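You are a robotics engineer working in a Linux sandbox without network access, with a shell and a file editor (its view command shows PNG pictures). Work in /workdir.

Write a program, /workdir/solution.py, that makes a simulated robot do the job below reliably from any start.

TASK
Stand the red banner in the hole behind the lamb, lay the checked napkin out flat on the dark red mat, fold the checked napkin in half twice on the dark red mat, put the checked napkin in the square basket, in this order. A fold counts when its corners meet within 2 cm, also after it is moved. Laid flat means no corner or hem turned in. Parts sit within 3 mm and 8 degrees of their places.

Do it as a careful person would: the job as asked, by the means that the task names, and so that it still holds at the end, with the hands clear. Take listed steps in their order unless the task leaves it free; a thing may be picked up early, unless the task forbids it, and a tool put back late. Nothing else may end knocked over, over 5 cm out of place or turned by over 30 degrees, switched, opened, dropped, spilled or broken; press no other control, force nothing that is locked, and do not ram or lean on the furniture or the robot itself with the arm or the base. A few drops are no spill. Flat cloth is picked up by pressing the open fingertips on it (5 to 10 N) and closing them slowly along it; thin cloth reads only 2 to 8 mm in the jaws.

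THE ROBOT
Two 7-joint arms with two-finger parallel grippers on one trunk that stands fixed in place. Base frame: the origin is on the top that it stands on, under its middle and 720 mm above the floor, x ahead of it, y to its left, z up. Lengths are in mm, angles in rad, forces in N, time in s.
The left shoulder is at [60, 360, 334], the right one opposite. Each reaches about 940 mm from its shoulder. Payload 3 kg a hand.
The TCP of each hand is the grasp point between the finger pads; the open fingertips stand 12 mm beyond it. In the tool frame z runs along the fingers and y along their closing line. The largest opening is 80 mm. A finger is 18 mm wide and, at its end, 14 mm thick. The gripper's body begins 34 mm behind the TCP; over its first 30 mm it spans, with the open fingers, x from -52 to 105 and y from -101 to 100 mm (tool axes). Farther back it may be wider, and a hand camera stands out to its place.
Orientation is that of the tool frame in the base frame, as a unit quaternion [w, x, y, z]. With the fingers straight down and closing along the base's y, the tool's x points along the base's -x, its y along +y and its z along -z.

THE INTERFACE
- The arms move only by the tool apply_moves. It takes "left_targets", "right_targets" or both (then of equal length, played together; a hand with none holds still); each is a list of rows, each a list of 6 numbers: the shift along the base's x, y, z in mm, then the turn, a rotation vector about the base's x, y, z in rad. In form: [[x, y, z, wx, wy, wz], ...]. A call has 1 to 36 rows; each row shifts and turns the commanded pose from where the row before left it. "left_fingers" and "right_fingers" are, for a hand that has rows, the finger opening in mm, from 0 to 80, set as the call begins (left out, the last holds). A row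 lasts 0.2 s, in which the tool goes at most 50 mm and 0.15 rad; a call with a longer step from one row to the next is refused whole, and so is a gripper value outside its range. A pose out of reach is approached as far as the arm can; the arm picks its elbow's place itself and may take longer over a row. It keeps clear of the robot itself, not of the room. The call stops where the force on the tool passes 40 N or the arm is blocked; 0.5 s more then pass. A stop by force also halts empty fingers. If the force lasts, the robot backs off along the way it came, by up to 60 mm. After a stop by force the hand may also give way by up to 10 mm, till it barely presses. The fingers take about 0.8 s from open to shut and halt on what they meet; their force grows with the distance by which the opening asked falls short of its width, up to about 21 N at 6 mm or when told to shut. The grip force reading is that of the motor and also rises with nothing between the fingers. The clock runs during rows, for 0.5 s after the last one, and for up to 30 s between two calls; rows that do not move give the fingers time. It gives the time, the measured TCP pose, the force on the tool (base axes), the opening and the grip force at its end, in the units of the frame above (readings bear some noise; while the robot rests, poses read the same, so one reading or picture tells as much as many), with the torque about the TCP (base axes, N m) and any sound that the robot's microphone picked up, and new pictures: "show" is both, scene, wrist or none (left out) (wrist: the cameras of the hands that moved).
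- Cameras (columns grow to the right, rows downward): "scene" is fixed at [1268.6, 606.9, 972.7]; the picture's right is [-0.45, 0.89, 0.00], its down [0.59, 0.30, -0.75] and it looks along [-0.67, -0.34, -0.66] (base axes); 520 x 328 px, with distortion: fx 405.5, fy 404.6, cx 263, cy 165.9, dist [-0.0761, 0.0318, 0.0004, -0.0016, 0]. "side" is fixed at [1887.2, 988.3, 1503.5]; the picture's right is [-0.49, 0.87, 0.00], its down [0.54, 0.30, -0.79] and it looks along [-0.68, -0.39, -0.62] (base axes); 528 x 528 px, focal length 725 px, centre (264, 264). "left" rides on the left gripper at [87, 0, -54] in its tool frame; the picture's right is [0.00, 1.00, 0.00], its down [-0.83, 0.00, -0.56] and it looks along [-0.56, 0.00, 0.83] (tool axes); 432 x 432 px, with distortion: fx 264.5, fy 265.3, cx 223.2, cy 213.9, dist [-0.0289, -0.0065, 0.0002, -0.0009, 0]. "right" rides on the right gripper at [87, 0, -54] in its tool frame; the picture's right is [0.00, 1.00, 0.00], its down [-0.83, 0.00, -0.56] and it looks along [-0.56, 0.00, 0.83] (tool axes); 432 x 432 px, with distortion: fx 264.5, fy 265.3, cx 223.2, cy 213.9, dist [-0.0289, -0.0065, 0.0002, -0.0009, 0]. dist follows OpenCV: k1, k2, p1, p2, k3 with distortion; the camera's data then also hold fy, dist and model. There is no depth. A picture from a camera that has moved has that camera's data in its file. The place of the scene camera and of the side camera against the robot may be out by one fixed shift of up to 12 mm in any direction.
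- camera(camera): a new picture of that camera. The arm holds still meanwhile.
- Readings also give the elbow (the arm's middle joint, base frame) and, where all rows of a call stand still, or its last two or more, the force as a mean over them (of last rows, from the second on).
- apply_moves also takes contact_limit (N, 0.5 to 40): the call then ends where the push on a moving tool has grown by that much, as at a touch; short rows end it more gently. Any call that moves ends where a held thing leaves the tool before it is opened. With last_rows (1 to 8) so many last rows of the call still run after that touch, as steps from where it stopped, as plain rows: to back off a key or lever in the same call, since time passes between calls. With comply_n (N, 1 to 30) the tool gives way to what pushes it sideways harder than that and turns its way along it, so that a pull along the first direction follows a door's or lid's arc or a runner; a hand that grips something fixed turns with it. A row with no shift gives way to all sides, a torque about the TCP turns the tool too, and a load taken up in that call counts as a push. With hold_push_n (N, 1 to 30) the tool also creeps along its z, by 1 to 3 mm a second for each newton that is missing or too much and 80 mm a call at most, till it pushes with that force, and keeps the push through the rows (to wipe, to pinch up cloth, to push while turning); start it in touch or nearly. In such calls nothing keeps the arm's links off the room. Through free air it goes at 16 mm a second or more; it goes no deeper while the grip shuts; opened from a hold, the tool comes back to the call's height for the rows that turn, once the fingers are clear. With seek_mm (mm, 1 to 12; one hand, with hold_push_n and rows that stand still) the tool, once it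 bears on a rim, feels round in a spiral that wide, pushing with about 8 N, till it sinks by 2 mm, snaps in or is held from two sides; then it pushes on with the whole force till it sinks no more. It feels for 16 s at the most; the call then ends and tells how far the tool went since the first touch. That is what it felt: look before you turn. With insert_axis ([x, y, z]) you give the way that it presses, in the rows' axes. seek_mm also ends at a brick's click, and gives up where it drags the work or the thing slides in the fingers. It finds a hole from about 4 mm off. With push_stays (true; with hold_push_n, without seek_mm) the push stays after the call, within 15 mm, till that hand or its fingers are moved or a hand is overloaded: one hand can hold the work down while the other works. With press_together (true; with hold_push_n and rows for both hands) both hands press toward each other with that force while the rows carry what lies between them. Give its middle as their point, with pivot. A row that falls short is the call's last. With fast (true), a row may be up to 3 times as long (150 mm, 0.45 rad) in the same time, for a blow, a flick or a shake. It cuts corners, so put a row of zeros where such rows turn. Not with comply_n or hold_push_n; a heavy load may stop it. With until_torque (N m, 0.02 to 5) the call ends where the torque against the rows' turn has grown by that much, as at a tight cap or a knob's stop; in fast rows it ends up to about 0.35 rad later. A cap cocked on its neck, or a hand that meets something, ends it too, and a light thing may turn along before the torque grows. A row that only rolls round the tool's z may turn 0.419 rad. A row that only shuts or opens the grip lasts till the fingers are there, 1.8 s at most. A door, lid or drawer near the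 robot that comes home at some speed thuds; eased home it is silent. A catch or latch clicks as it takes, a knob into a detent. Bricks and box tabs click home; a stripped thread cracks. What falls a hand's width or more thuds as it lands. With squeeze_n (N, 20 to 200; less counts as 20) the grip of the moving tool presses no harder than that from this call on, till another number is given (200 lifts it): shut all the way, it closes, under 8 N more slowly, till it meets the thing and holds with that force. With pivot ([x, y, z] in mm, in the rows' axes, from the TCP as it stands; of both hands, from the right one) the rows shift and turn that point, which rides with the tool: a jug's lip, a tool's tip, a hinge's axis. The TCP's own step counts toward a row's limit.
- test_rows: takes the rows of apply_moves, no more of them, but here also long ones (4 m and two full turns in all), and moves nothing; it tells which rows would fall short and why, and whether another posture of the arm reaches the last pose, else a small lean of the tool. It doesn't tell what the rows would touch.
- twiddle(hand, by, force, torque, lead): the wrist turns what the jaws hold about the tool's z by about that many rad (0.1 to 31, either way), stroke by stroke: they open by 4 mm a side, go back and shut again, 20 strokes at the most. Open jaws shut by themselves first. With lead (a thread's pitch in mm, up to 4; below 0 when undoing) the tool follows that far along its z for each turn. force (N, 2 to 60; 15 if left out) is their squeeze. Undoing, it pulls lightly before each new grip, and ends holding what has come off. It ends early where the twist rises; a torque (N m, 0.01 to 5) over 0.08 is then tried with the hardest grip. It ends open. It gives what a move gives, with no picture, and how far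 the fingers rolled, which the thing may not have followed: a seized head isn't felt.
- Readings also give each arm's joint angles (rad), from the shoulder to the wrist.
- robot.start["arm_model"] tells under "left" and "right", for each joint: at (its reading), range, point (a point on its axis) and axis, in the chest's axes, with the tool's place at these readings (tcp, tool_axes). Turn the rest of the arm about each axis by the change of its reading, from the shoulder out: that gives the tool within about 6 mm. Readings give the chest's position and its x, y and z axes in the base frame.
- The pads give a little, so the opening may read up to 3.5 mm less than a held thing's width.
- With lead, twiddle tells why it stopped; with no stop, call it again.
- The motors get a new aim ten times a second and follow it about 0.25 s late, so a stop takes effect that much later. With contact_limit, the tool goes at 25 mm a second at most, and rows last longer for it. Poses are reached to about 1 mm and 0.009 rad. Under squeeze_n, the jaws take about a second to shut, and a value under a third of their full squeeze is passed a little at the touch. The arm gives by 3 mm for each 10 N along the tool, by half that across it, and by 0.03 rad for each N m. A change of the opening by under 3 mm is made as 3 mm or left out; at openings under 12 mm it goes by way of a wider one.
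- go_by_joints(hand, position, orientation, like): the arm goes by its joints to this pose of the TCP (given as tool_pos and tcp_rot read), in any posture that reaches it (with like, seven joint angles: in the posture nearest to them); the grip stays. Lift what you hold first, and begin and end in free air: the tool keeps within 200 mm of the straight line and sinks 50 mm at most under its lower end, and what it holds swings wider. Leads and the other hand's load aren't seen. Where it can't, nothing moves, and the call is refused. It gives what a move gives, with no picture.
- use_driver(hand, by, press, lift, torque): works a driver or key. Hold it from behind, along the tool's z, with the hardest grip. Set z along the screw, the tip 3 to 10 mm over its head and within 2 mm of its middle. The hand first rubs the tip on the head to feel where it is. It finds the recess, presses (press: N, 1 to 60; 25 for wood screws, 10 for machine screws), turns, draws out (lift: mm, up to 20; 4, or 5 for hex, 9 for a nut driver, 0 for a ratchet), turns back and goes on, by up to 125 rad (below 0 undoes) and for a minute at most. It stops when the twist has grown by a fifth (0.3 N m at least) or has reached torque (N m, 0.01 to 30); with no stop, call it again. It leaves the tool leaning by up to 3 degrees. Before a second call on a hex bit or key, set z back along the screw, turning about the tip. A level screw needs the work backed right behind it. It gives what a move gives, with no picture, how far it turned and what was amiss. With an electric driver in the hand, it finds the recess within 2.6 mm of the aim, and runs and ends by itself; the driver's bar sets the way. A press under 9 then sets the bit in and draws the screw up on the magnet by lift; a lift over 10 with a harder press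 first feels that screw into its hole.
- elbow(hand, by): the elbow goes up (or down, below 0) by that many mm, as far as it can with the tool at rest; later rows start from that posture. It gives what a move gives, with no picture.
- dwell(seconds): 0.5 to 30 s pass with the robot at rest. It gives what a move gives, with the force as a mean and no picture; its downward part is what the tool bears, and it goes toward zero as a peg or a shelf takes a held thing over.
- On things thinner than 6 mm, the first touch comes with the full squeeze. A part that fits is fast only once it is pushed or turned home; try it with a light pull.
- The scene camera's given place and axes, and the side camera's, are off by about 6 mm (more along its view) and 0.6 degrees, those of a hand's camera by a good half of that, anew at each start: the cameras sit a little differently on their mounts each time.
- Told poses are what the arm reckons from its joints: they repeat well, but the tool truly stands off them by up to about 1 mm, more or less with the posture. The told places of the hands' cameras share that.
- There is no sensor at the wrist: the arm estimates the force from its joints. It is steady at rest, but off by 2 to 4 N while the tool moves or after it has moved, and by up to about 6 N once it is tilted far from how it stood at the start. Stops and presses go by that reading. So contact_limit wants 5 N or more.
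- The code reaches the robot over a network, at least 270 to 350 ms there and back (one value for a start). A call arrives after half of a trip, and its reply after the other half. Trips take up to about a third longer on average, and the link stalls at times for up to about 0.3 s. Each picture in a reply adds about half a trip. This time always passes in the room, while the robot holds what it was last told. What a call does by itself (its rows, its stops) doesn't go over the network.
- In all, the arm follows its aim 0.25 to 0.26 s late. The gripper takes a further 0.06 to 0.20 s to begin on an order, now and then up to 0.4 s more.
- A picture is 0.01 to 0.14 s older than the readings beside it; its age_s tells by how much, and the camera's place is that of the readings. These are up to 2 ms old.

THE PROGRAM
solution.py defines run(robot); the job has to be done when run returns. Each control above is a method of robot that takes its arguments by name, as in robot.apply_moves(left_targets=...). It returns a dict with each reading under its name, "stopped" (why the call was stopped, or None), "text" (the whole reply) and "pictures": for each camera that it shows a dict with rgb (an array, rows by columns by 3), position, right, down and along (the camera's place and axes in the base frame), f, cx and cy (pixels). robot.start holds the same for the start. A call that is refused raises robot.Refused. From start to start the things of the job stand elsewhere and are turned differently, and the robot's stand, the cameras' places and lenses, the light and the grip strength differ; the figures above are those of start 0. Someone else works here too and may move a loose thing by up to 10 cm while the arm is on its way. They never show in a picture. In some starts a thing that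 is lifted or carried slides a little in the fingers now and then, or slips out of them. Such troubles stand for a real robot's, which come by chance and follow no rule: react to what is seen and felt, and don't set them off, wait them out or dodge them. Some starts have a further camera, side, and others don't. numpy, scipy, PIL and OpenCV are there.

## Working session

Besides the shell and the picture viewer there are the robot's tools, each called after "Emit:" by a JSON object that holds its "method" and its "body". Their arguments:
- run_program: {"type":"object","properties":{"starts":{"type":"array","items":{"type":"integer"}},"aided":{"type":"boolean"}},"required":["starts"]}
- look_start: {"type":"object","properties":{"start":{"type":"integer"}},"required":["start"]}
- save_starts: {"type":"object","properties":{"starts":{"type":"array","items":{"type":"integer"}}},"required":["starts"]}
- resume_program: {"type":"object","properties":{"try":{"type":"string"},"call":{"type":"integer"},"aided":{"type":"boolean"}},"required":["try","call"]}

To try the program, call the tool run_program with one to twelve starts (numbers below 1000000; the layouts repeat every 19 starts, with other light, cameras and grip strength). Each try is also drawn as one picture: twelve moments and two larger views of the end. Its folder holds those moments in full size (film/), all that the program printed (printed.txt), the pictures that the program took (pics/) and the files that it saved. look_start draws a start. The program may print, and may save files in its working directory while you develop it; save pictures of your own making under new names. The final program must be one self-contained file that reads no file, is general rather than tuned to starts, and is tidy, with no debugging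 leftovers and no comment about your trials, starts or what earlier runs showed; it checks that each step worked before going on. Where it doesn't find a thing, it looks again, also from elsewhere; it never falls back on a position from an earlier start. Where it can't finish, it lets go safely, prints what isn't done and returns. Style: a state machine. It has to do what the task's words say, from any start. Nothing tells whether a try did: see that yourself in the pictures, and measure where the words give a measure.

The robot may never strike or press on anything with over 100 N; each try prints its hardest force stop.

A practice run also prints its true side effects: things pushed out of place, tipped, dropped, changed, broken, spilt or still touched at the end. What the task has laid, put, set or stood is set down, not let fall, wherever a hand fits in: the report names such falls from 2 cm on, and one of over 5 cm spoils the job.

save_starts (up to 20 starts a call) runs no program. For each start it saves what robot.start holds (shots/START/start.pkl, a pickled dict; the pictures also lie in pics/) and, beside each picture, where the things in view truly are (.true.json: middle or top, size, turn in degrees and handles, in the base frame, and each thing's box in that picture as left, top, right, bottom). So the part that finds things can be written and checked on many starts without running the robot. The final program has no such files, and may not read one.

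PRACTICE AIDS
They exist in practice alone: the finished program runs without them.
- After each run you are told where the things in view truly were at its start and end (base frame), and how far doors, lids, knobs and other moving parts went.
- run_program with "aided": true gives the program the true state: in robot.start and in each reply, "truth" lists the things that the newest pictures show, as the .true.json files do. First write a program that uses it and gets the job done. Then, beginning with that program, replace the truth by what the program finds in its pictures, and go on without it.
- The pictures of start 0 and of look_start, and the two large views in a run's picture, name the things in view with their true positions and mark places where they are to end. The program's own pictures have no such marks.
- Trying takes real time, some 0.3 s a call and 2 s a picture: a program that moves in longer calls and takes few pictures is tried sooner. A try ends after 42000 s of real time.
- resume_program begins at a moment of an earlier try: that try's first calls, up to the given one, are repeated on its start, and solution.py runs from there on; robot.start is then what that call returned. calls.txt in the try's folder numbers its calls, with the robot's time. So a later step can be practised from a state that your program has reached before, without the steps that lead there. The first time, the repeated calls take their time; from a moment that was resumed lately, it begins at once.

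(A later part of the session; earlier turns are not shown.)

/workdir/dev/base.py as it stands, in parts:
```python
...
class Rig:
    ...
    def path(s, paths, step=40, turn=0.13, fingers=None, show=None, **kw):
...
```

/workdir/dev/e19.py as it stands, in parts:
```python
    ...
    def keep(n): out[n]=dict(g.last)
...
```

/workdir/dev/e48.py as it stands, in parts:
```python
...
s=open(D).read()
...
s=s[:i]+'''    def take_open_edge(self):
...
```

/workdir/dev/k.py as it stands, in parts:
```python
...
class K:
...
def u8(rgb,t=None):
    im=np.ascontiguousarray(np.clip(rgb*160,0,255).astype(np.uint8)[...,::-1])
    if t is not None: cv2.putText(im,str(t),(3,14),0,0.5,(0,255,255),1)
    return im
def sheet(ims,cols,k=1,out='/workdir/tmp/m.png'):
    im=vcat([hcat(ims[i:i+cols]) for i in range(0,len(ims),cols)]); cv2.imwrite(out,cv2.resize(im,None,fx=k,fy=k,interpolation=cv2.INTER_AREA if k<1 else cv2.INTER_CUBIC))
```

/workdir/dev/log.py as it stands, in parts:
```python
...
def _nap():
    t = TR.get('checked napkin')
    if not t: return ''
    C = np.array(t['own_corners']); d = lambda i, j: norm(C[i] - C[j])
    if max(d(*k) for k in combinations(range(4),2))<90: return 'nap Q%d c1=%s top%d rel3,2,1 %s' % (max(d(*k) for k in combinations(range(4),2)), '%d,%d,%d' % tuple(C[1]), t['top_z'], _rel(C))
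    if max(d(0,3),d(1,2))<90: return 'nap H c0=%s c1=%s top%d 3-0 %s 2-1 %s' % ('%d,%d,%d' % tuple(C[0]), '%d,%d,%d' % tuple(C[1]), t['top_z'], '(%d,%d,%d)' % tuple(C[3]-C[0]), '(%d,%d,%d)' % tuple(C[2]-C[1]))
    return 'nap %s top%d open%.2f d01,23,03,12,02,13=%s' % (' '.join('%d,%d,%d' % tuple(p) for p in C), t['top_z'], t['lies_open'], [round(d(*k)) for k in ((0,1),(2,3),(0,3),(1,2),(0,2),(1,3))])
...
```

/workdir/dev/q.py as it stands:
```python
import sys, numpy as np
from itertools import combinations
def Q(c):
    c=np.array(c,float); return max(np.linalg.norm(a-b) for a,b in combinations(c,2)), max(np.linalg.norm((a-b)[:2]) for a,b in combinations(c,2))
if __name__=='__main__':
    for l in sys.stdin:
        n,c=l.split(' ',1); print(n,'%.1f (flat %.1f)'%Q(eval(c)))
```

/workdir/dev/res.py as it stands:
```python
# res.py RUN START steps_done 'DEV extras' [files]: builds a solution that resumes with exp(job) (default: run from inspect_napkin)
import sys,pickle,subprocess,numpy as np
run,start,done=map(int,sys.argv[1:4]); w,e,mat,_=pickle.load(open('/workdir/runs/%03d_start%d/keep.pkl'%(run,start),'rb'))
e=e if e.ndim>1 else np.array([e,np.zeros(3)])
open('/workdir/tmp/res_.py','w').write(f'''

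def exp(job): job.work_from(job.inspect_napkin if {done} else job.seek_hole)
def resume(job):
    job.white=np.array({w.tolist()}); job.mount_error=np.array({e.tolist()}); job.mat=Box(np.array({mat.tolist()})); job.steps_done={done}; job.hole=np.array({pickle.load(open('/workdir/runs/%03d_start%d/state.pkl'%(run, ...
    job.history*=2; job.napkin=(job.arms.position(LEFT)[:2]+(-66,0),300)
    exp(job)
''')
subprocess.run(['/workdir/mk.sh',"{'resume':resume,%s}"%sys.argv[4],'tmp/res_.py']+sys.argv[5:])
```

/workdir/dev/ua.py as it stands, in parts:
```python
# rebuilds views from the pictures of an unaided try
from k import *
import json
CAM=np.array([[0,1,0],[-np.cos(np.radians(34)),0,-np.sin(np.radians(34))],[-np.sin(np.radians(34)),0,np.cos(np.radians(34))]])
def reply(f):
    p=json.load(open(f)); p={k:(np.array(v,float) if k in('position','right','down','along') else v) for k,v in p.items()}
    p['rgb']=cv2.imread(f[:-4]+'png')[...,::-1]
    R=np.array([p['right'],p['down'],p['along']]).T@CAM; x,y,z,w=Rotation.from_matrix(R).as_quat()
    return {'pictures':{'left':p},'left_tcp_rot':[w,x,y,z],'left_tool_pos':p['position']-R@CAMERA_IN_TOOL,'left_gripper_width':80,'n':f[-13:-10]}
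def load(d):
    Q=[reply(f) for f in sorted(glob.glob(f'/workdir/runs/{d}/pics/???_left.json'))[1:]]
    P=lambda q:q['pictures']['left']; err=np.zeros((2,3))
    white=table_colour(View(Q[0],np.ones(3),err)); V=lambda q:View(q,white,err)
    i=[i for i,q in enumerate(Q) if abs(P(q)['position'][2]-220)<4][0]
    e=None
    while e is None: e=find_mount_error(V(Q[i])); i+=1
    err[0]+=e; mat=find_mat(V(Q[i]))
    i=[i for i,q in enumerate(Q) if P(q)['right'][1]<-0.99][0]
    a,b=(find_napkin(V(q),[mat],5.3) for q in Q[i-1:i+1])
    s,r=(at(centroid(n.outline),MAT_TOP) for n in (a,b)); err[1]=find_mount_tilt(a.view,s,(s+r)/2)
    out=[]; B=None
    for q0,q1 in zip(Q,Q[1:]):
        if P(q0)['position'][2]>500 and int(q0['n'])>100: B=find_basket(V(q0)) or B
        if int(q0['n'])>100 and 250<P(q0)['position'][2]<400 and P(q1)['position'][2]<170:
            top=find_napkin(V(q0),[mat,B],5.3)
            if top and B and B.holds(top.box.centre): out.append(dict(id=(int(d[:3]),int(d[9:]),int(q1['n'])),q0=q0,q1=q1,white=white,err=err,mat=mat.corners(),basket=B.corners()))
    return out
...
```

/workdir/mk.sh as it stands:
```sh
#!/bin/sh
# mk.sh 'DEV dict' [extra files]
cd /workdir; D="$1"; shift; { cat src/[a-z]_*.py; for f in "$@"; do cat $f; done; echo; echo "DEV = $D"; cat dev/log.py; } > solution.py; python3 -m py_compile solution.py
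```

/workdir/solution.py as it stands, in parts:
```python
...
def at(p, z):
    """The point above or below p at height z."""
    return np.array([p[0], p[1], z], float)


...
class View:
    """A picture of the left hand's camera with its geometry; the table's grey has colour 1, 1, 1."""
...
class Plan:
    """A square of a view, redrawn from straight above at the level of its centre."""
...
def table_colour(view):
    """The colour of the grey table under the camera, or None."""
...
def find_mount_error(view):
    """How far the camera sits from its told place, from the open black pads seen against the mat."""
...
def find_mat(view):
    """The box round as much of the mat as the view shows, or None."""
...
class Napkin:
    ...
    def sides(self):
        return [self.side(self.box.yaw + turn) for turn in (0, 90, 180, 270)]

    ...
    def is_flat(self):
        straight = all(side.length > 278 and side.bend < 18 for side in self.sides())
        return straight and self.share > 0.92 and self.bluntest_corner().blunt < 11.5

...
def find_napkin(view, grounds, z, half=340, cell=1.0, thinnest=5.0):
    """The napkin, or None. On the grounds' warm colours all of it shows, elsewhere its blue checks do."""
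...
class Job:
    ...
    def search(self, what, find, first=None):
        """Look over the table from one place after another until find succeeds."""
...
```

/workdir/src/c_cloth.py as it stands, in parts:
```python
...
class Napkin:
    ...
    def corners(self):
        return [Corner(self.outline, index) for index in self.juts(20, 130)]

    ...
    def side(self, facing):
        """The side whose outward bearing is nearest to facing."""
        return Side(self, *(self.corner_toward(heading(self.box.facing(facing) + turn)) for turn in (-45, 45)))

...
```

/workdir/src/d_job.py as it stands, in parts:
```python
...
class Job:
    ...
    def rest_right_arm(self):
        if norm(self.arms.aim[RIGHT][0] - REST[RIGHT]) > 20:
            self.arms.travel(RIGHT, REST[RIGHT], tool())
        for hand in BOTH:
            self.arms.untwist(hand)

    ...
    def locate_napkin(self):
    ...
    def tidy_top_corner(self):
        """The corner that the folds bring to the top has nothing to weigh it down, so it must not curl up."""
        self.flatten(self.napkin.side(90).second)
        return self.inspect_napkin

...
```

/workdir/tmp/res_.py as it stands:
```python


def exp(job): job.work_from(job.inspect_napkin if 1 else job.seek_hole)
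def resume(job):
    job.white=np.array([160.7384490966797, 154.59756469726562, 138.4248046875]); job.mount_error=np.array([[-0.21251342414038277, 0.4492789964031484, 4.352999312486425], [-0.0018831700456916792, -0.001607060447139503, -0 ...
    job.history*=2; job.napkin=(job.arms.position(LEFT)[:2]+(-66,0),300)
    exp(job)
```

```bash
cd /workdir && cp solution.py tmp/final_265.py && cp -r src tmp/src_265 && python3 dev/q.py <<'E'
535 [[284.0, 346.0, 6.0], [287.0, 346.0, 12.0], [286.0, 343.0, 8.0], [286.0, 343.0, 6.0]]
536 [[288.0, 349.0, 15.0], [294.0, 345.0, 11.0], [291.0, 348.0, 12.0], [294.0, 350.0, 10.0]]
537 [[290.0, 335.0, 12.0], [291.0, 330.0, 14.0], [294.0, 336.0, 11.0], [296.0, 336.0, 9.0]]
538 [[279.0, 538.0, 14.0], [292.0, 535.0, 23.0], [288.0, 532.0, 9.0], [291.0, 535.0, 6.0]]
539 [[281.0, 349.0, 17.0], [290.0, 339.0, 13.0], [291.0, 342.0, 10.0], [284.0, 345.0, 7.0]]
540 [[282.0, 348.0, 12.0], [282.0, 354.0, 17.0], [286.0, 344.0, 11.0], [285.0, 344.0, 6.0]]
541 [[284.0, 551.0, 10.0], [287.0, 545.0, 19.0], [285.0, 541.0, 9.0], [292.0, 542.0, 6.0]]
542 [[290.0, 348.0, 24.0], [294.0, 337.0, 12.0], [293.0, 341.0, 11.0], [295.0, 341.0, 8.0]]
543 [[288.0, 350.0, 14.0], [295.0, 345.0, 9.0], [291.0, 346.0, 10.0], [291.0, 345.0, 9.0]]
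545 [[289.0, 345.0, 7.0], [280.0, 343.0, 8.0], [294.0, 337.0, 16.0], [293.0, 341.0, 7.0]]
546 [[285.0, 353.0, 14.0], [288.0, 347.0, 15.0], [288.0, 355.0, 19.0], [291.0, 351.0, 9.0]]
E
cd dev && cat > uh.py <<'E'
# the top views of the napkin in an unaided try, with what the program reads from them
from ua import *
d=sys.argv[1]; Q=[reply(f) for f in sorted(glob.glob(f'/workdir/runs/{d}/pics/???_left.json'))[1:]]
P=lambda q:q['pictures']['left']; err=np.zeros((2,3)); white=table_colour(View(Q[0],np.ones(3),err)); V=lambda q:View(q,white,err)
i=[i for i,q in enumerate(Q) if abs(P(q)['position'][2]-220)<4][0]; err[0]+=find_mount_error(V(Q[i])); mat=find_mat(V(Q[i+1])); ims=[]
for q in Q:
    if int(q['n'])>35 and 280<P(q)['position'][2]<490 and P(q)['right'][1]>0.9:
        n=find_napkin(V(q),[mat],5.3)
        if not n: continue
        print(q['n'],'%.3f'%n.share,[(round(s.length),round(s.bend),round(s.first.blunt)) for s in n.sides()],n.is_flat())
        ims.append(u8(Plan(V(q),at(n.box.centre,5),210,1.4).rgb.transpose(1,0,2),q['n']))
sheet(ims[:int(sys.argv[2])],6)
E
python3 uh.py 265_start544 18
```

```text
535 6.8 (flat 3.6)
536 8.2 (flat 7.2)
537 9.3 (flat 7.8)
538 17.0 (flat 13.3)
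539 14.1 (flat 13.5)
540 15.2 (flat 10.8)
541 14.2 (flat 12.0)
542 18.2 (flat 11.7)
543 9.9 (flat 8.6)
545 17.2 (flat 15.2)
546 11.2 (flat 8.0)
043 0.710 [(300, 6, 4), (196, 24, 3), (284, 33, -12), (230, 9, -8)] False
047 0.711 [(301, 6, 4), (196, 24, 3), (284, 33, -14), (230, 9, -8)] False
071 0.961 [(298, 10, 4), (298, 12, 5), (301, 8, 3), (294, 9, 1)] True
088 0.954 [(298, 10, 5), (283, 8, 4), (285, 16, 14), (294, 9, 0)] False
104 0.951 [(298, 10, 4), (296, 22, 4), (266, 10, 4), (294, 9, 0)] False
126 0.931 [(299, 6, 11), (289, 8, 4), (290, 14, 13), (290, 14, 5)] False
135 0.945 [(303, 5, 7), (286, 8, 5), (291, 13, 15), (294, 12, 4)] False
150 0.939 [(302, 7, 8), (298, 23, 4), (270, 9, 2), (295, 12, 4)] False
173 0.965 [(300, 8, 6), (294, 14, 3), (284, 8, 12), (298, 6, 3)] False
187 0.965 [(302, 9, 5), (278, 10, 2), (287, 18, 17), (298, 7, 4)] False
202 0.958 [(303, 8, 5), (299, 24, 3), (262, 8, 1), (296, 6, 4)] False
222 0.937 [(301, 5, 9), (300, 25, 3), (264, 9, 5), (292, 11, 6)] False
231 0.935 [(299, 4, 8), (293, 21, 3), (271, 9, 6), (293, 12, 6)] False
232 0.939 [(301, 5, 7), (299, 25, 3), (266, 8, 5), (294, 13, 5)] False
246 0.948 [(303, 5, 5), (281, 7, 3), (293, 16, 17), (294, 9, 5)] False
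247 0.949 [(304, 6, 4), (301, 26, 3), (268, 6, 4), (294, 10, 5)] False
266 0.962 [(302, 8, 5), (298, 25, 4), (269, 7, 3), (297, 6, 4)] False
280 0.951 [(302, 8, 5), (259, 5, 4), (291, 26, 0), (299, 7, 5)] False
300 0.936 [(300, 5, 8), (295, 24, 4), (267, 11, 8), (292, 11, 6)] False
309 0.944 [(300, 5, 6), (293, 24, 5), (270, 11, 8), (295, 9, 6)] False
310 0.943 [(301, 5, 6), (293, 24, 4), (270, 10, 9), (295, 11, 5)] False
323 0.940 [(303, 6, 4), (258, 9, 5), (303, 30, -4), (294, 9, 5)] False
343 0.959 [(300, 8, 7), (276, 11, 6), (289, 19, 21), (294, 6, 4)] False
351 0.957 [(304, 10, 5), (277, 11, 3), (285, 19, 21), (298, 7, 4)] False
```

View /workdir/tmp/m.png

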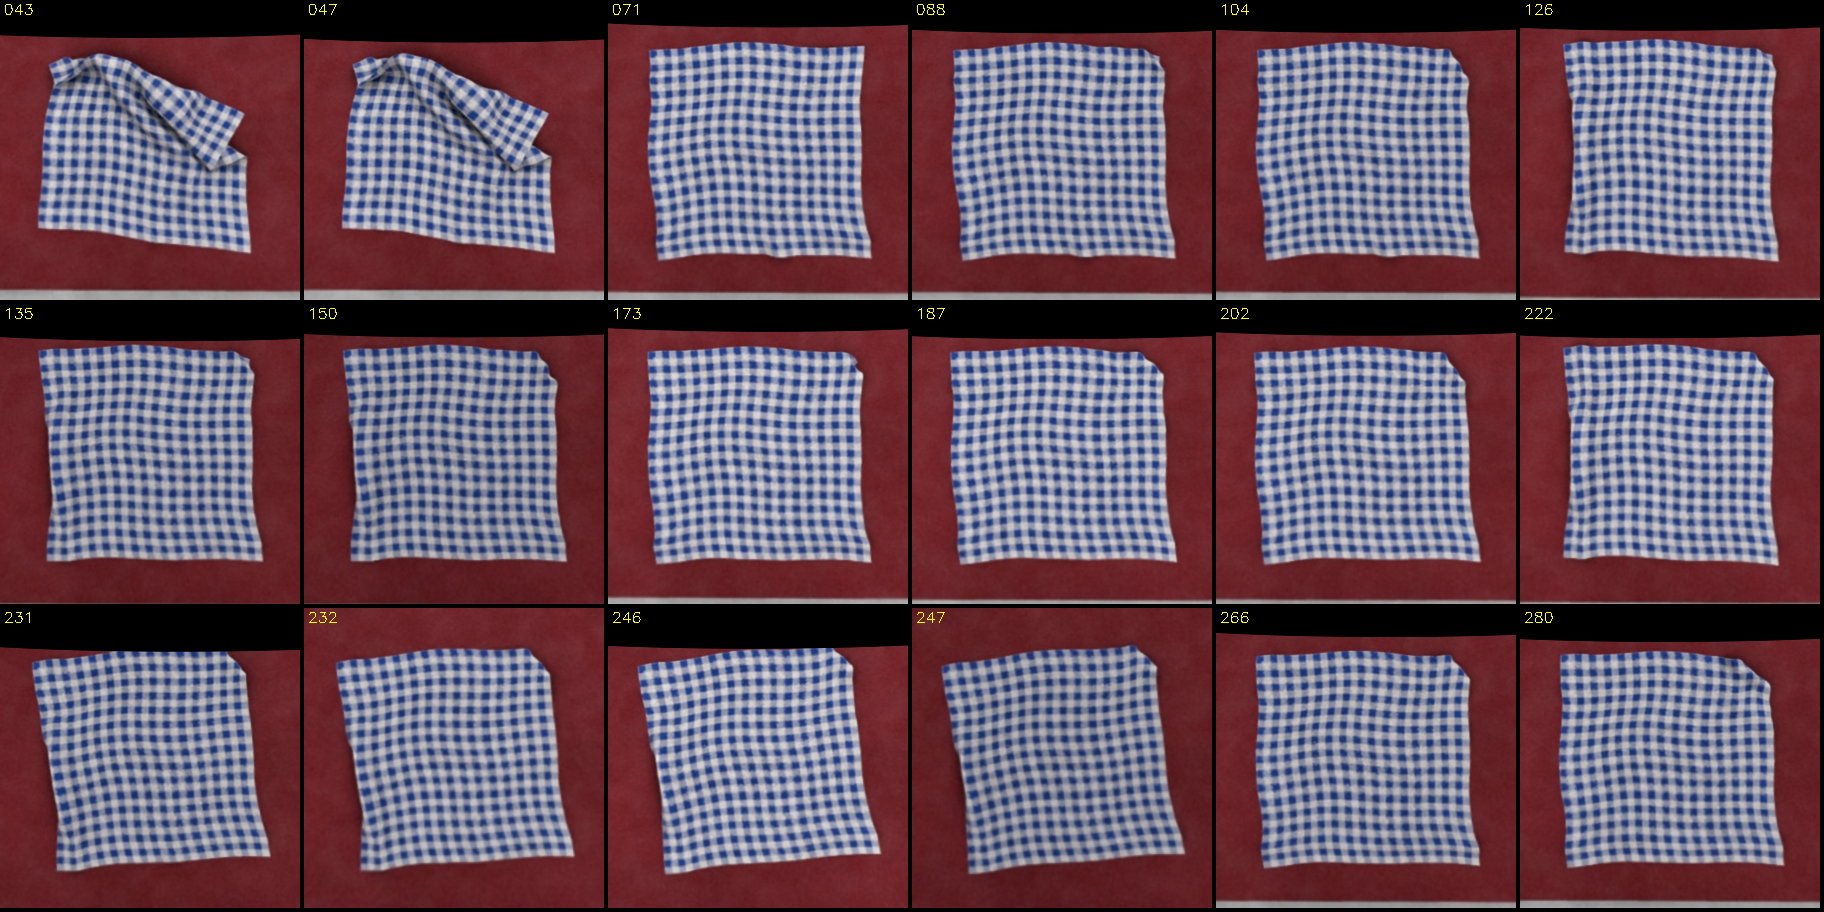

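```bash
cd /workdir/dev && python3 uh.py 265_start538 12 && cp ../tmp/m.png ../tmp/m1.png && python3 uh.py 265_start541 12 && python3 -c "
import cv2,numpy as np
cv2.imwrite('../tmp/m.png',cv2.resize(np.vstack([cv2.imread('../tmp/m1.png'),cv2.imread('../tmp/m.png')]),None,fx=.85,fy=.85,interpolation=cv2.INTER_AREA))"
```

```text
042 0.672 [(300, 6, 5), (206, 15, 4), (243, 29, -10), (219, 17, 14)] False
046 0.672 [(300, 6, 4), (205, 15, 3), (220, 19, -11), (249, 34, 5)] False
073 0.968 [(301, 8, 5), (300, 11, 5), (305, 9, 3), (294, 5, 3)] True
089 0.974 [(302, 9, 6), (299, 10, 5), (302, 10, 6), (294, 6, 4)] True
108 0.916 [(302, 5, 5), (300, 10, 4), (264, 5, 5), (298, 7, 3)] False
132 0.941 [(299, 5, 10), (298, 10, 5), (299, 9, 5), (291, 12, 6)] True
146 0.942 [(299, 5, 11), (296, 9, 5), (297, 11, 8), (291, 13, 6)] True
161 0.943 [(295, 3, 5), (296, 9, 5), (296, 11, 8), (287, 11, 5)] True
179 0.498 [(154, 7, 3), (310, 6, 0), (149, 5, 1), (308, 4, 0)] False
197 0.273 [(152, 7, 5), (142, 7, 7), (175, 15, 9), (145, 4, 4)] False
208 0.256 [(152, 6, 7), (148, 3, 9), (150, 2, 2), (151, 2, 5)] False
214 0.256 [(151, 6, 7), (148, 3, 10), (150, 2, 2), (151, 3, 6)] False
225 0.257 [(151, 7, 7), (148, 3, 9), (151, 2, 2), (151, 2, 5)] False
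251 0.241 [(151, 5, 0), (150, 6, -1), (145, 12, 7), (141, 4, 11)] False
262 0.240 [(153, 5, 0), (149, 6, -2), (143, 8, 7), (146, 4, 7)] False
265 0.240 [(153, 5, 0), (149, 6, -1), (143, 9, 7), (147, 4, 6)] False
277 0.217 [(145, 4, -5), (143, 6, -1), (137, 8, 6), (125, 3, 1)] False
043 0.714 [(302, 6, 3), (198, 24, 3), (284, 32, -14), (228, 5, -3)] False
047 0.715 [(302, 6, 4), (198, 24, 4), (284, 33, -13), (226, 4, -2)] False
071 0.966 [(301, 7, 3), (298, 11, 4), (301, 7, 2), (295, 7, -2)] True
088 0.973 [(302, 8, 4), (298, 11, 4), (299, 9, 9), (294, 8, 0)] True
103 0.963 [(302, 8, 3), (299, 25, 4), (266, 10, 5), (293, 7, 0)] False
125 0.933 [(300, 6, 10), (291, 8, 4), (292, 13, 14), (289, 14, 6)] False
135 0.952 [(303, 6, 8), (290, 8, 4), (296, 12, 14), (295, 10, 3)] False
150 0.950 [(302, 7, 7), (292, 8, 4), (296, 10, 4), (295, 8, 3)] True
168 0.496 [(153, 5, 2), (305, 5, 1), (149, 3, 1), (305, 5, 1)] False
186 0.255 [(123, 4, -2), (151, 12, 4), (139, 7, 7), (164, 16, 9)] False
195 0.243 [(131, 4, 3), (151, 10, 8), (147, 2, 10), (143, 11, -4)] False
199 0.243 [(130, 4, 3), (151, 11, 8), (147, 2, 10), (142, 11, -4)] False
210 0.243 [(130, 5, 2), (151, 10, 8), (147, 2, 10), (142, 10, -3)] False
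235 0.223 [(151, 10, -2), (144, 3, 7), (136, 12, 10), (135, 5, 1)] False
248 0.224 [(151, 10, -1), (141, 6, 8), (138, 9, 12), (137, 5, 2)] False
256 0.228 [(150, 9, -1), (147, 3, 8), (136, 4, 3), (135, 5, 0)] False
259 0.229 [(151, 9, -1), (147, 2, 7), (136, 4, 3), (135, 6, 0)] False
271 0.208 [(131, 5, -4), (144, 10, -3), (140, 4, 6), (124, 5, -2)] False
```

View /workdir/tmp/m.png

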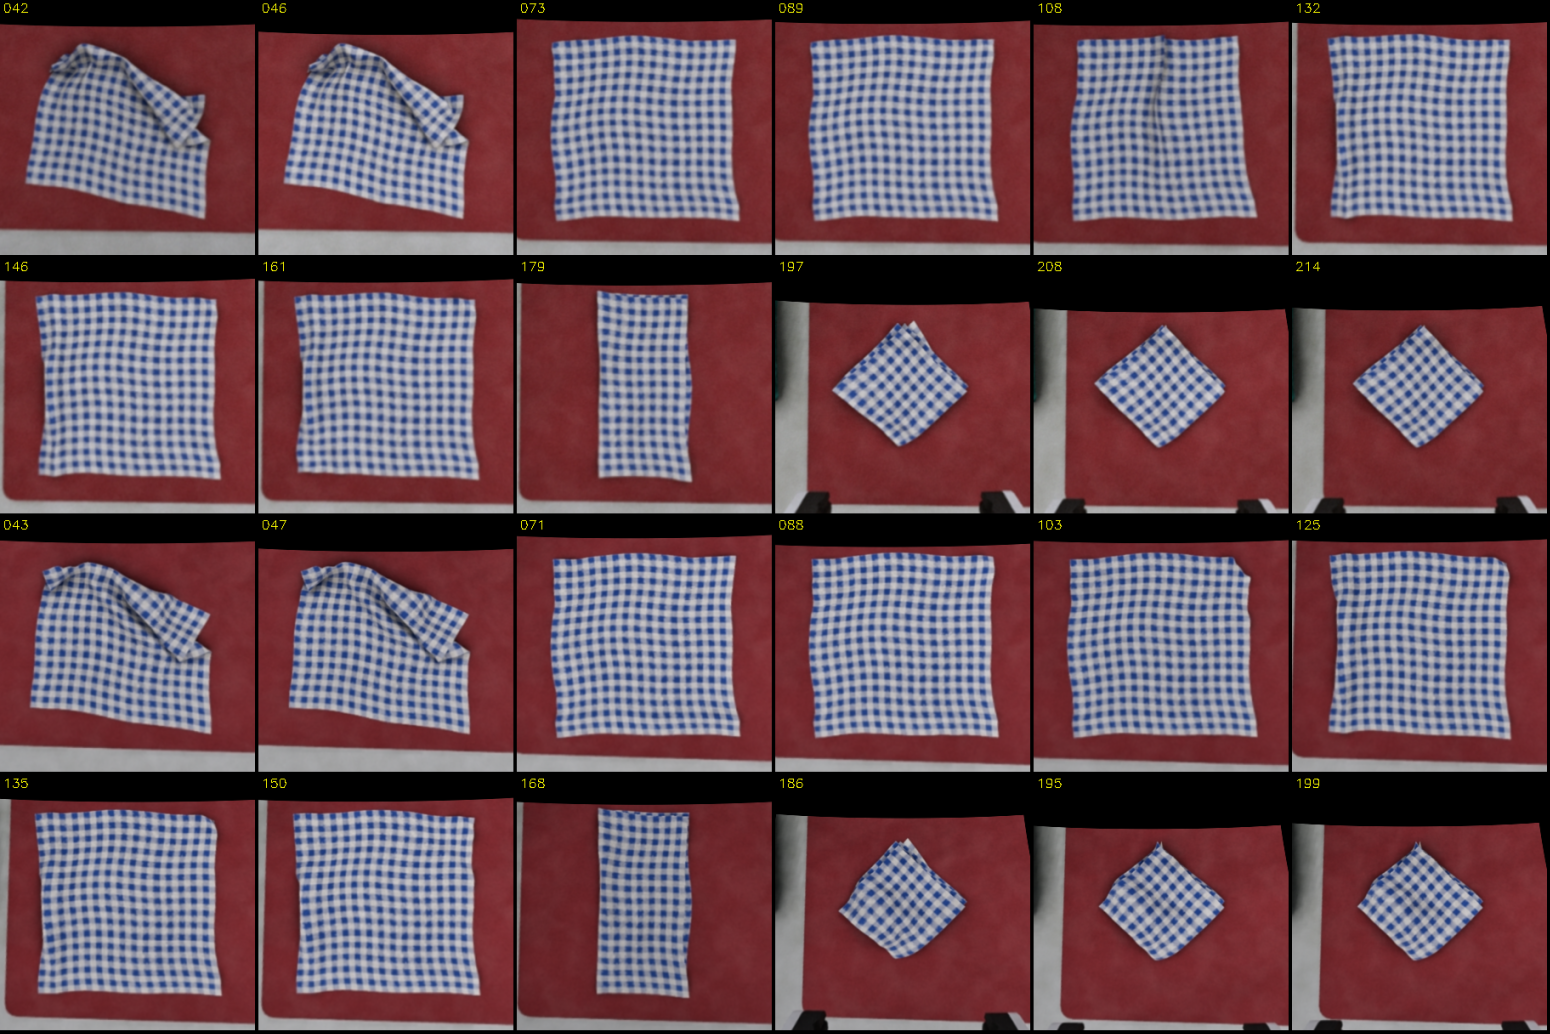

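```bash
cd /workdir/dev && cat > ui.py <<'E'
import glob,re,numpy as np
rows={}
for f in sorted(glob.glob('/workdir/runs/2[0-9][0-9]_*/log.txt')):
    run=int(f.split('/')[-2][:3]); src=open(f[:-7]+'solution.py').read()
    if "'resume':resume" in src: continue
    m=re.search(r'40, depth=([\d.]+), brush',src); 
    if not m: continue
    parts=re.split(r'^== ',open(f).read(),flags=re.M)
    for i,p in enumerate(parts):
        if p.startswith('tidy') and i+1<len(parts):
            s=re.search(r'sides (\[.*?\]) corners',parts[i+1]); s0=re.search(r'sides (\[.*?\]) corners',parts[i-1])
            z=[(float(a),int(b)) for a,b in re.findall(r', ([\d.]+)\] F\[-?\d+, -?\d+, (-?\d+)\]',p) if float(a)<25]
            if s and s0: rows.setdefault((m.group(1),p[:8]),[]).append((f.split('/')[-2],eval(s0.group(1))[2],eval(s.group(1))[2],z))
for k,v in rows.items():
    print(k,len(v),'blunt after',np.bincount([max(x[2][3],0) for x in v]),'short',[(x[0],x[1],x[2]) for x in v if x[2][0]<285 or x[2][3]>8])
    print('   z %.1f F %.1f'%tuple(np.mean([np.mean(x[3],0) for x in v if x[3]],0)))
for x in rows[('0.7','tidy_top')]: print(x[0][-3:],x[2],x[3])
E
python3 ui.py; for r in 253 263 265; do for d in ../runs/${r}_*; do python3 uh.py $(basename $d) 1 2>/dev/null | awk '$2>0.9' | sed -n 2p | sed 's/.*), (.*), (\(.*\)), (.*/\1/' | tr '\n' '|'; done; echo; done
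```

```text
('1.2', 'tidy_top') 27 blunt after [1 0 1 5 6 9 3 1 1] short [('245_start486', (288, 17, 83, 3), (283, 17, 93, 3))]
   z 17.5 F 3.9
('0.7', 'tidy_top') 12 blunt after [0 1 1 1 3 2 2 2] short []
   z 17.7 F 2.7
507 (294, 9, 84, 1) [(17.5, 4), (17.6, 2), (17.5, 3), (17.4, 2), (17.5, 2), (17.6, 6), (17.5, 0)]
508 (299, 9, 99, 7) [(17.7, 0), (17.5, 3), (17.5, 2), (17.8, 1), (17.6, 1), (17.5, 2), (17.6, 3)]
516 (295, 10, 93, 4) [(17.7, 4), (17.9, 4), (17.8, 6), (17.8, 5), (18.0, 2), (17.7, 4), (17.8, 4)]
517 (299, 8, 94, 5) [(17.6, 3), (17.7, 2), (17.4, 4), (17.7, 4), (17.6, 3), (17.6, 3), (17.5, 3)]
518 (298, 9, 88, 3) [(17.7, 3), (17.7, 8), (17.5, 8), (17.9, 10), (17.7, 8), (17.7, 6), (17.6, 10)]
519 (299, 8, 88, 4) [(17.7, -1), (17.6, -1), (17.7, -2), (17.8, -2), (17.7, -2), (17.5, 0), (17.5, -2)]
520 (297, 11, 99, 6) [(18.1, 0), (17.9, 2), (17.9, 3), (17.9, 3), (18.1, 3), (18.0, 3), (17.9, 3)]
521 (295, 10, 97, 4) [(17.8, 3), (17.9, 5), (17.9, 4), (17.9, 3), (17.7, 5), (17.8, 6), (17.7, 5)]
523 (289, 11, 111, 7) [(17.3, 1), (17.6, 0), (17.5, 1), (17.9, 1), (17.8, 0), (17.9, 1), (17.9, 0), (17.7, 0)]
527 (291, 11, 100, 6) [(17.9, -1), (17.6, -1), (17.7, 2), (17.6, 2), (17.5, 0), (17.4, 0), (17.4, 1)]
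528 (298, 10, 96, 5) [(17.5, 5), (17.7, 3), (17.8, 5), (17.7, 5), (17.7, 5), (17.8, 4), (17.5, 4)]
530 (286, 14, 100, 2) [(17.4, 2), (17.3, 2), (17.3, 1), (17.2, 2), (17.3, 1), (17.4, 1), (17.5, 5)]
298, 9, 2|293, 9, 2|299, 10, 5|295, 9, 1|291, 10, 10|296, 7, 3|297, 11, 4|301, 9, 4|302, 7, 5|296, 8, 4|299, 9, 1|298, 9, 2|
286, 12, -2|301, 11, 8|290, 12, 4|297, 10, 5|297, 9, 5|292, 13, 2|295, 10, 6|289, 10, 7|298, 9, 3|295, 9, 5|299, 8, 6|300, 8, 2|
299, 8, 3|295, 8, 5|299, 8, 4|302, 10, 6|294, 10, 9|289, 12, 3|299, 9, 9|292, 10, 5|294, 11, 3|285, 16, 14|297, 10, 2|301, 11, -2|
```

```bash
cd /workdir/dev && python3 - <<'E'
from k import *
for s in (507,516):
    k=K(264,s); q=k.keep[3][2]; p=q['pictures']['left']; w,x,y,z=q['left_tcp_rot']; R=Rotation.from_quat([x,y,z,w]).as_matrix()
    np.set_printoptions(precision=4); print(R.T@(np.array(p['position'])-q['left_tool_pos']), np.array([p['right'],p['down'],p['along']])@R)
E
sed -n 40,56p ../runs/265_start544/calls.txt; grep -n "^==" ../runs/264_start517/log.txt | sed -n 8,14p; grep -A16 "== tidy_top" ../runs/264_start517/log.txt | cut -c1-100
```

```text
[ 86.2734  -0.8792 -54.3795] [[-0.0013  1.     -0.0019]
 [-0.8275 -0.0021 -0.5615]
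 [-0.5615  0.0009  0.8275]]
[ 85.9619  -0.6674 -54.2493] [[-0.0007  1.     -0.002 ]
 [-0.8265 -0.0017 -0.5629]
 [-0.5629  0.0013  0.8265]]
40 135.3 s apply_moves
41 143.4 s apply_moves
42 144.5 s apply_moves
43 145.7 s apply_moves
44 147.0 s apply_moves
45 148.2 s apply_moves
46 149.4 s apply_moves
47 150.6 s apply_moves
48 153.3 s apply_moves
49 157.3 s apply_moves
50 161.6 s apply_moves
51 165.1 s apply_moves
52 169.5 s apply_moves
53 171.5 s apply_moves
54 177.2 s apply_moves
55 178.4 s apply_moves
56 180.1 s apply_moves
39:== fetch_napkin after call 22
47:== inspect_napkin after call 29
53:== spread_napkin after call 32
70:== inspect_napkin after call 48
75:== tidy_top_corner after call 50
87:== inspect_napkin after call 61
92:== fold_once after call 63
== tidy_top_corner after call 50
  #51 t168 l [520.7, 300.0, 319.1] F[2, 0, 1] w79.9 j0.1 
  #52 t172 r [351.5, 25.0, 199.8] F[-1, -1, 0] w39.9 j0.2 
  #53 t174 r [351.7, 24.6, 50.2] F[0, 0, 0] w39.9 j0.1 
  #54 t180 r [350.9, 24.2, 17.6] F[1, 1, 3] w39.9 j0.1 
  #55 t182 r [355.7, 19.7, 17.7] F[1, 2, 2] w26.0 j0.1 
  #56 t183 r [359.7, 15.7, 17.4] F[-2, -1, 4] w13.3 j0.1 
  #57 t184 r [364.3, 11.1, 17.7] F[-2, 2, 4] w2.8 j0.1 
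  #58 t185 r [359.4, 15.7, 17.6] F[3, -2, 3] w17.8 j0.1 
  #59 t186 r [354.3, 20.8, 17.6] F[0, -2, 3] w32.8 j0.1 
  #60 t188 r [348.3, 26.3, 17.5] F[4, -2, 3] w47.7 j0.1 
  #61 t190 r [347.7, 26.7, 199.1] F[-1, -2, -1] w47.7 j0.1 
== inspect_napkin after call 61
  #62 t194 r [519.8, -480.3, 299.7] F[-1, 0, 0] w47.7 j-0.5 
  #63 t198 l [544.7, -104.0, 309.8] F[-1, 1, 0] w79.9 j0.3 
      nap 627,54,5 332,40,6 337,-259,5 631,-246,5 top11 open0.99 d01,23,03,12,02,13=[295, 294, 300, 
   seen share 0.965 box [302. 311.] sides [(300, 8, 90, 3), (295, 9, 82, 5), (299, 8, 94, 5), (295, 
```

```bash
cd /workdir && sed -i 's/radians(34)/radians(34.2)/g; s/R@CAMERA_IN_TOOL/R@(86.2,-0.8,-54.3)/' dev/ua.py && sed -i 's/^    out=\[\]; B=None/    if state: return white,err,mat\n    out=[]; B=None/; s/^def load(d):/def load(d,state=False):/' dev/ua.py && cd dev && python3 - <<'E'
from ua import *
for d in ('265_start544','265_start541'):
    w,e,m=load(d,True); pickle.dump((w,e,m.corners(),[]),open(f'/workdir/runs/{d}/keep.pkl','wb')); pickle.dump({'hole':np.array([320.,220+200*d.endswith('1'),22])},open(f'/workdir/runs/{d}/state.pkl','wb')); print(e)
E
cd .. && cat > dev/x98.py <<'E'

def exp(job):
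    job.locate_napkin(); c = job.napkin.side(90).second; print('ideal', c.ideal.round(1), 'inward', c.inward.round(2), _nap())
    job.history.append('x'); job.tidy_top_corner(); job.rest_right_arm(); job.locate_napkin(); print(_nap())
E
python3 dev/res.py 265 544 1 "'pics':['tidy_top_corner']" dev/x98.py && cd /tmp && python3 -c "import sys; sys.path.insert(0,'/workdir'); import solution; print('ok')"
```

```text
[[-0.4 -0.4 -2.3]
 [-0.  -0.  -0. ]]
[[ 2.7 -0.3  3.6]
 [ 0.  -0.   0. ]]
ok
```

Emit:
{"method": "resume_program", "body": {"try": "265_start544", "call": 50, "aided": true}}

```text
start 544: the program ran to its end; ended at 205 s after 15 calls; force stops 0; side effects: none; picture: runs/266_start544/film.png
truly, at the start (base frame, mm): plaster lamb middle [257.0, 237.0, 40.0], turned 166.0 degrees; easter banner middle [459.0, 201.0, 73.0], turned -88.0 degrees; checked napkin middle [599.0, 322.0, 11.0], its own corners [[504.0, 440.0, 1.0], [507.0, 224.0, 1.0], [690.0, 192.0, 1.0], [683.0, 427.0, 1.0]], 48% lying open; dark red mat top [417.0, -155.0, 4.0], turned -90.0 degrees; square basket top [361.0, 413.0, 5.0], turned -90.0 degrees; square basket middle [361.0, 413.0, 15.0], turned -90.0 degrees; banner block middle [457.0, 228.0, 12.0], turned -87.0 degrees; dark red mat middle [417.0, -155.0, 2.0], turned -90.0 degrees; white egg middle [546.0, 742.0, 71.0], turned 0.0 degrees; dye bowl middle [290.0, 750.0, 80.0], turned 0.0 degrees; white egg middle [494.0, 794.0, 71.0], turned 0.0 degrees
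truly, at the end (base frame, mm): plaster lamb middle [257.0, 237.0, 40.0], turned 166.0 degrees; easter banner middle [325.0, 214.0, 71.0], turned -29.0 degrees; checked napkin middle [478.0, -107.0, 5.0], its own corners [[628.0, 52.0, 5.0], [339.0, 33.0, 5.0], [336.0, -258.0, 5.0], [630.0, -246.0, 5.0]], 98% lying open; dark red mat top [417.0, -155.0, 4.0], turned -90.0 degrees; square basket top [361.0, 413.0, 5.0], turned -90.0 degrees; small t-shirt middle [369.0, -584.0, 52.0], its own corners (two of the hem, then the upper outer ends) [[479.0, -559.0, 55.0], [476.0, -634.0, 49.0], [397.0, -651.0, 51.0], [400.0, -521.0, 52.0]], the middle of its top edge [480.0, -582.0, 51.0], 29% lying open; folded t-shirt middle [376.0, -582.0, 31.0], turned -89.0 degrees; dark red mat middle [417.0, -155.0, 2.0], turned -90.0 degrees; folded t-shirt middle [387.0, -589.0, 10.0], turned -91.0 degrees
ideal [331.8  42.8] inward [ 0.71 -0.71] nap 628,52,5 332,42,7 336,-258,5 630,-246,5 top12 open1.00 d01,23,03,12,02,13=[296, 294, 298, 300, 426, 414]
nap 628,52,5 339,33,5 336,-258,5 630,-246,5 top12 open0.98 d01,23,03,12,02,13=[290, 294, 298, 291, 426, 403]
tidy t=204 real 63
```

```bash
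cd /workdir && cut -c1-120 runs/266_start544/log.txt; ls runs/266_start544/pics | grep right.png | tr '\n' ' '; cat > dev/uj.py <<'E'
import cv2,numpy as np,glob,sys
fs=sorted(glob.glob(f'/workdir/runs/{sys.argv[1]}/pics/*_right.png'))[int(sys.argv[2]):][:9]; ims=[]
for f in fs:
    a=cv2.resize(cv2.imread(f)[235:385,113:333],None,fx=2.2,fy=2.2,interpolation=cv2.INTER_CUBIC); cv2.putText(a,f[-13:-10],(3,14),0,.5,(0,255,255)); ims.append(a)
ims+=[ims[0]*0]*(-len(ims)%3)
cv2.imwrite('/workdir/tmp/m.png',np.vstack([np.hstack(ims[i:i+3]) for i in range(0,len(ims),3)]))
E
python3 dev/uj.py 266_start544 -9
```

```text
  #1 t164 l [532.2, -99.5, 211.0] F[0, 1, 0] w80.0 j0.4 
      plaster lamb [257.0, 237.0, 40.0] 166.0 0 [0.0, 80.0]
      easter banner [325.0, 214.0, 71.0] -29.0 4 [1.0, 141.0]
      nap 628,52,5 332,42,7 336,-258,5 630,-246,5 top12 open1.00 d01,23,03,12,02,13=[296, 294, 298, 300, 426, 414]
      dark red mat [417.0, -155.0, 2.0] -90.0 0 [0.0, 4.0]
      banner block [458.0, 227.0, 12.0] -88.0 0 [0.0, 24.0]
  #2 t166 l [526.0, -104.1, 360.9] F[0, 1, 0] w80.0 j0.4 
== tidy_top_corner after call 2
  #3 t170 l [520.2, 300.0, 320.6] F[0, 1, 0] w80.0 j0.1 
      square basket [361.0, 413.0, 15.0] -90.0 0 [0.0, 30.0]
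  #4 t175 r [350.5, 24.3, 200.3] F[-1, -2, 1] w40.4 j0.3 
  #5 t177 r [350.0, 23.7, 51.0] F[0, -1, 1] w40.4 j0.2 
  #6 t183 r [352.3, 24.2, 17.9] F[0, 0, 0] w40.4 j0.2 
      nap 628,52,5 332,42,4 336,-258,5 630,-246,5 top12 open1.00 d01,23,03,12,02,13=[296, 294, 298, 300, 426, 414]
  #7 t185 r [356.3, 19.9, 18.0] F[-2, 2, 0] w28.6 j0.2 
      nap 628,52,5 340,34,4 336,-258,5 630,-246,5 top12 open0.98 d01,23,03,12,02,13=[289, 294, 298, 292, 426, 403]
  #8 t186 r [360.9, 15.6, 17.8] F[-2, 2, 0] w15.6 j0.2 
      nap 628,52,5 348,26,5 336,-258,5 630,-246,5 top15 open0.98 d01,23,03,12,02,13=[281, 294, 298, 284, 426, 392]
  #9 t189 r [365.0, 11.8, 18.0] F[-3, 0, 0] w2.4 j0.2 
      nap 628,52,5 356,18,4 336,-258,5 630,-246,5 top16 open0.97 d01,23,03,12,02,13=[274, 294, 298, 277, 426, 380]
  #10 t190 r [360.3, 16.7, 17.8] F[-1, -2, 1] w17.6 j0.2 
      nap 628,52,5 348,22,4 336,-258,5 630,-246,5 top15 open0.97 d01,23,03,12,02,13=[282, 294, 298, 280, 426, 389]
  #11 t192 r [354.1, 22.0, 18.0] F[0, -2, -1] w32.4 j0.2 
      nap 628,52,5 339,31,4 336,-258,5 630,-246,5 top13 open0.98 d01,23,03,12,02,13=[290, 294, 298, 289, 426, 402]
  #12 t193 r [349.5, 27.2, 17.8] F[-1, 0, -1] w48.4 j0.2 
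      nap 628,52,5 339,33,5 336,-258,5 630,-246,5 top12 open0.98 d01,23,03,12,02,13=[290, 294, 298, 291, 426, 403]
  #13 t196 r [348.9, 26.6, 200.2] F[-1, -1, -1] w48.4 j0.3 
  #14 t200 r [521.1, -479.8, 300.2] F[1, 1, -2] w48.4 j-0.3 
  #15 t204 l [543.0, -105.4, 311.8] F[1, 1, 0] w80.0 j0.4 
077_right.png 078_right.png 079_right.png 080_right.png 081_right.png 082_right.png 083_right.png 084_right.png 085_right.png 086_right.png 087_right.png 
```

View /workdir/tmp/m.png

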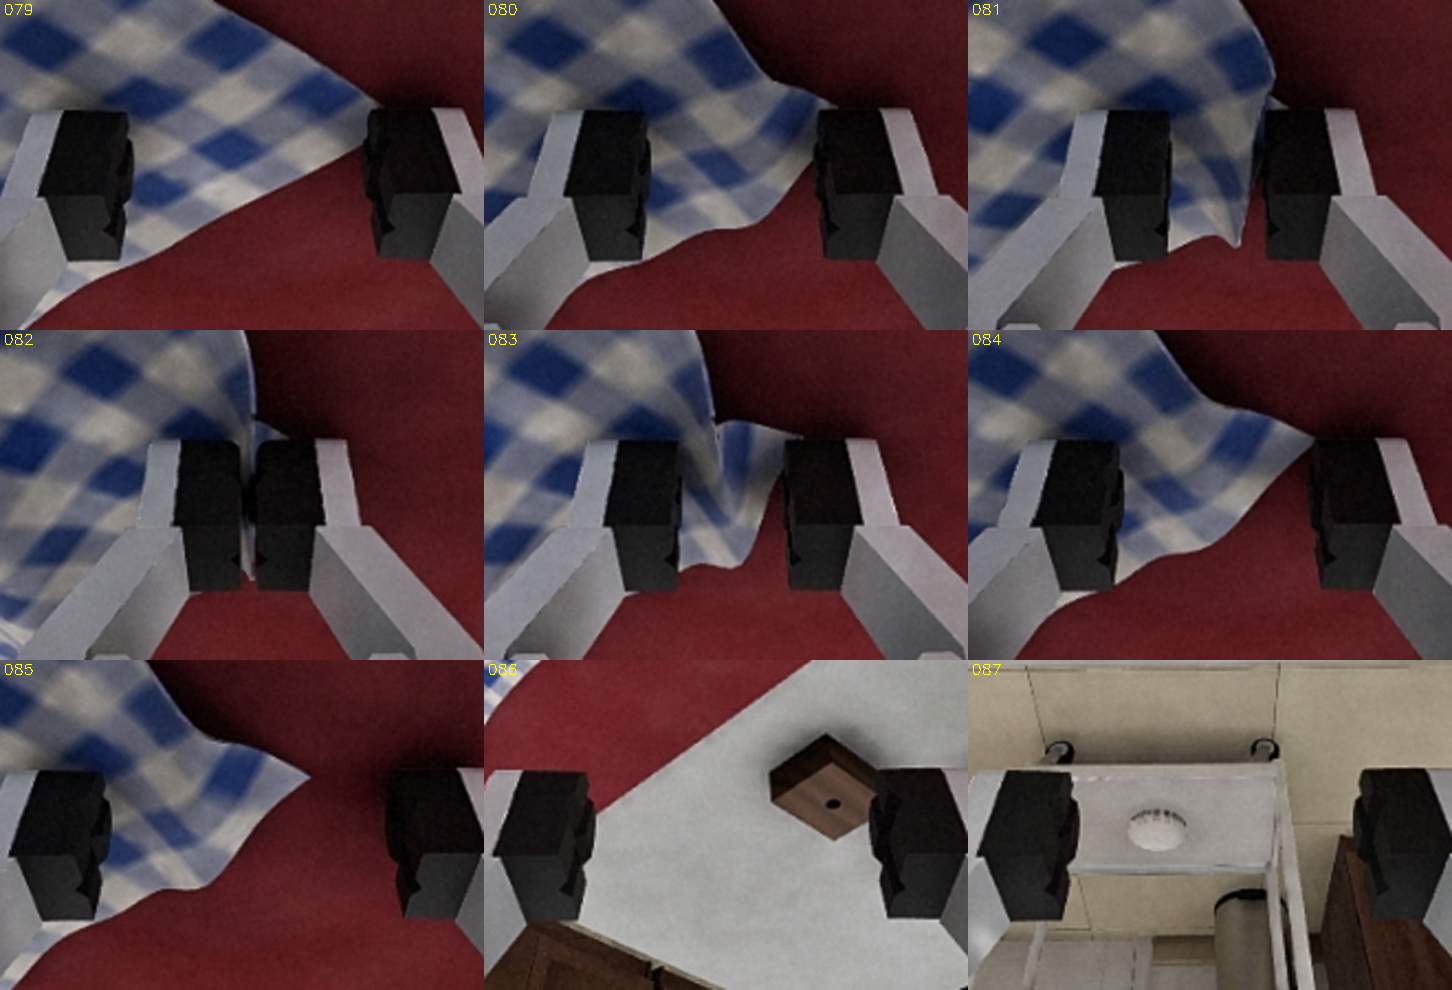

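```bash
cd /workdir && cat src/[a-z]_*.py > solution.py && cmp solution.py tmp/final_265.py && python3 -c "import solution" && wc -l solution.py && ls src && ls runs | tail -5
```

```text
1498 solution.py
a_core.py
b_vision.py
c_cloth.py
d_job.py
265_start543
265_start544
265_start545
265_start546
266_start544
```

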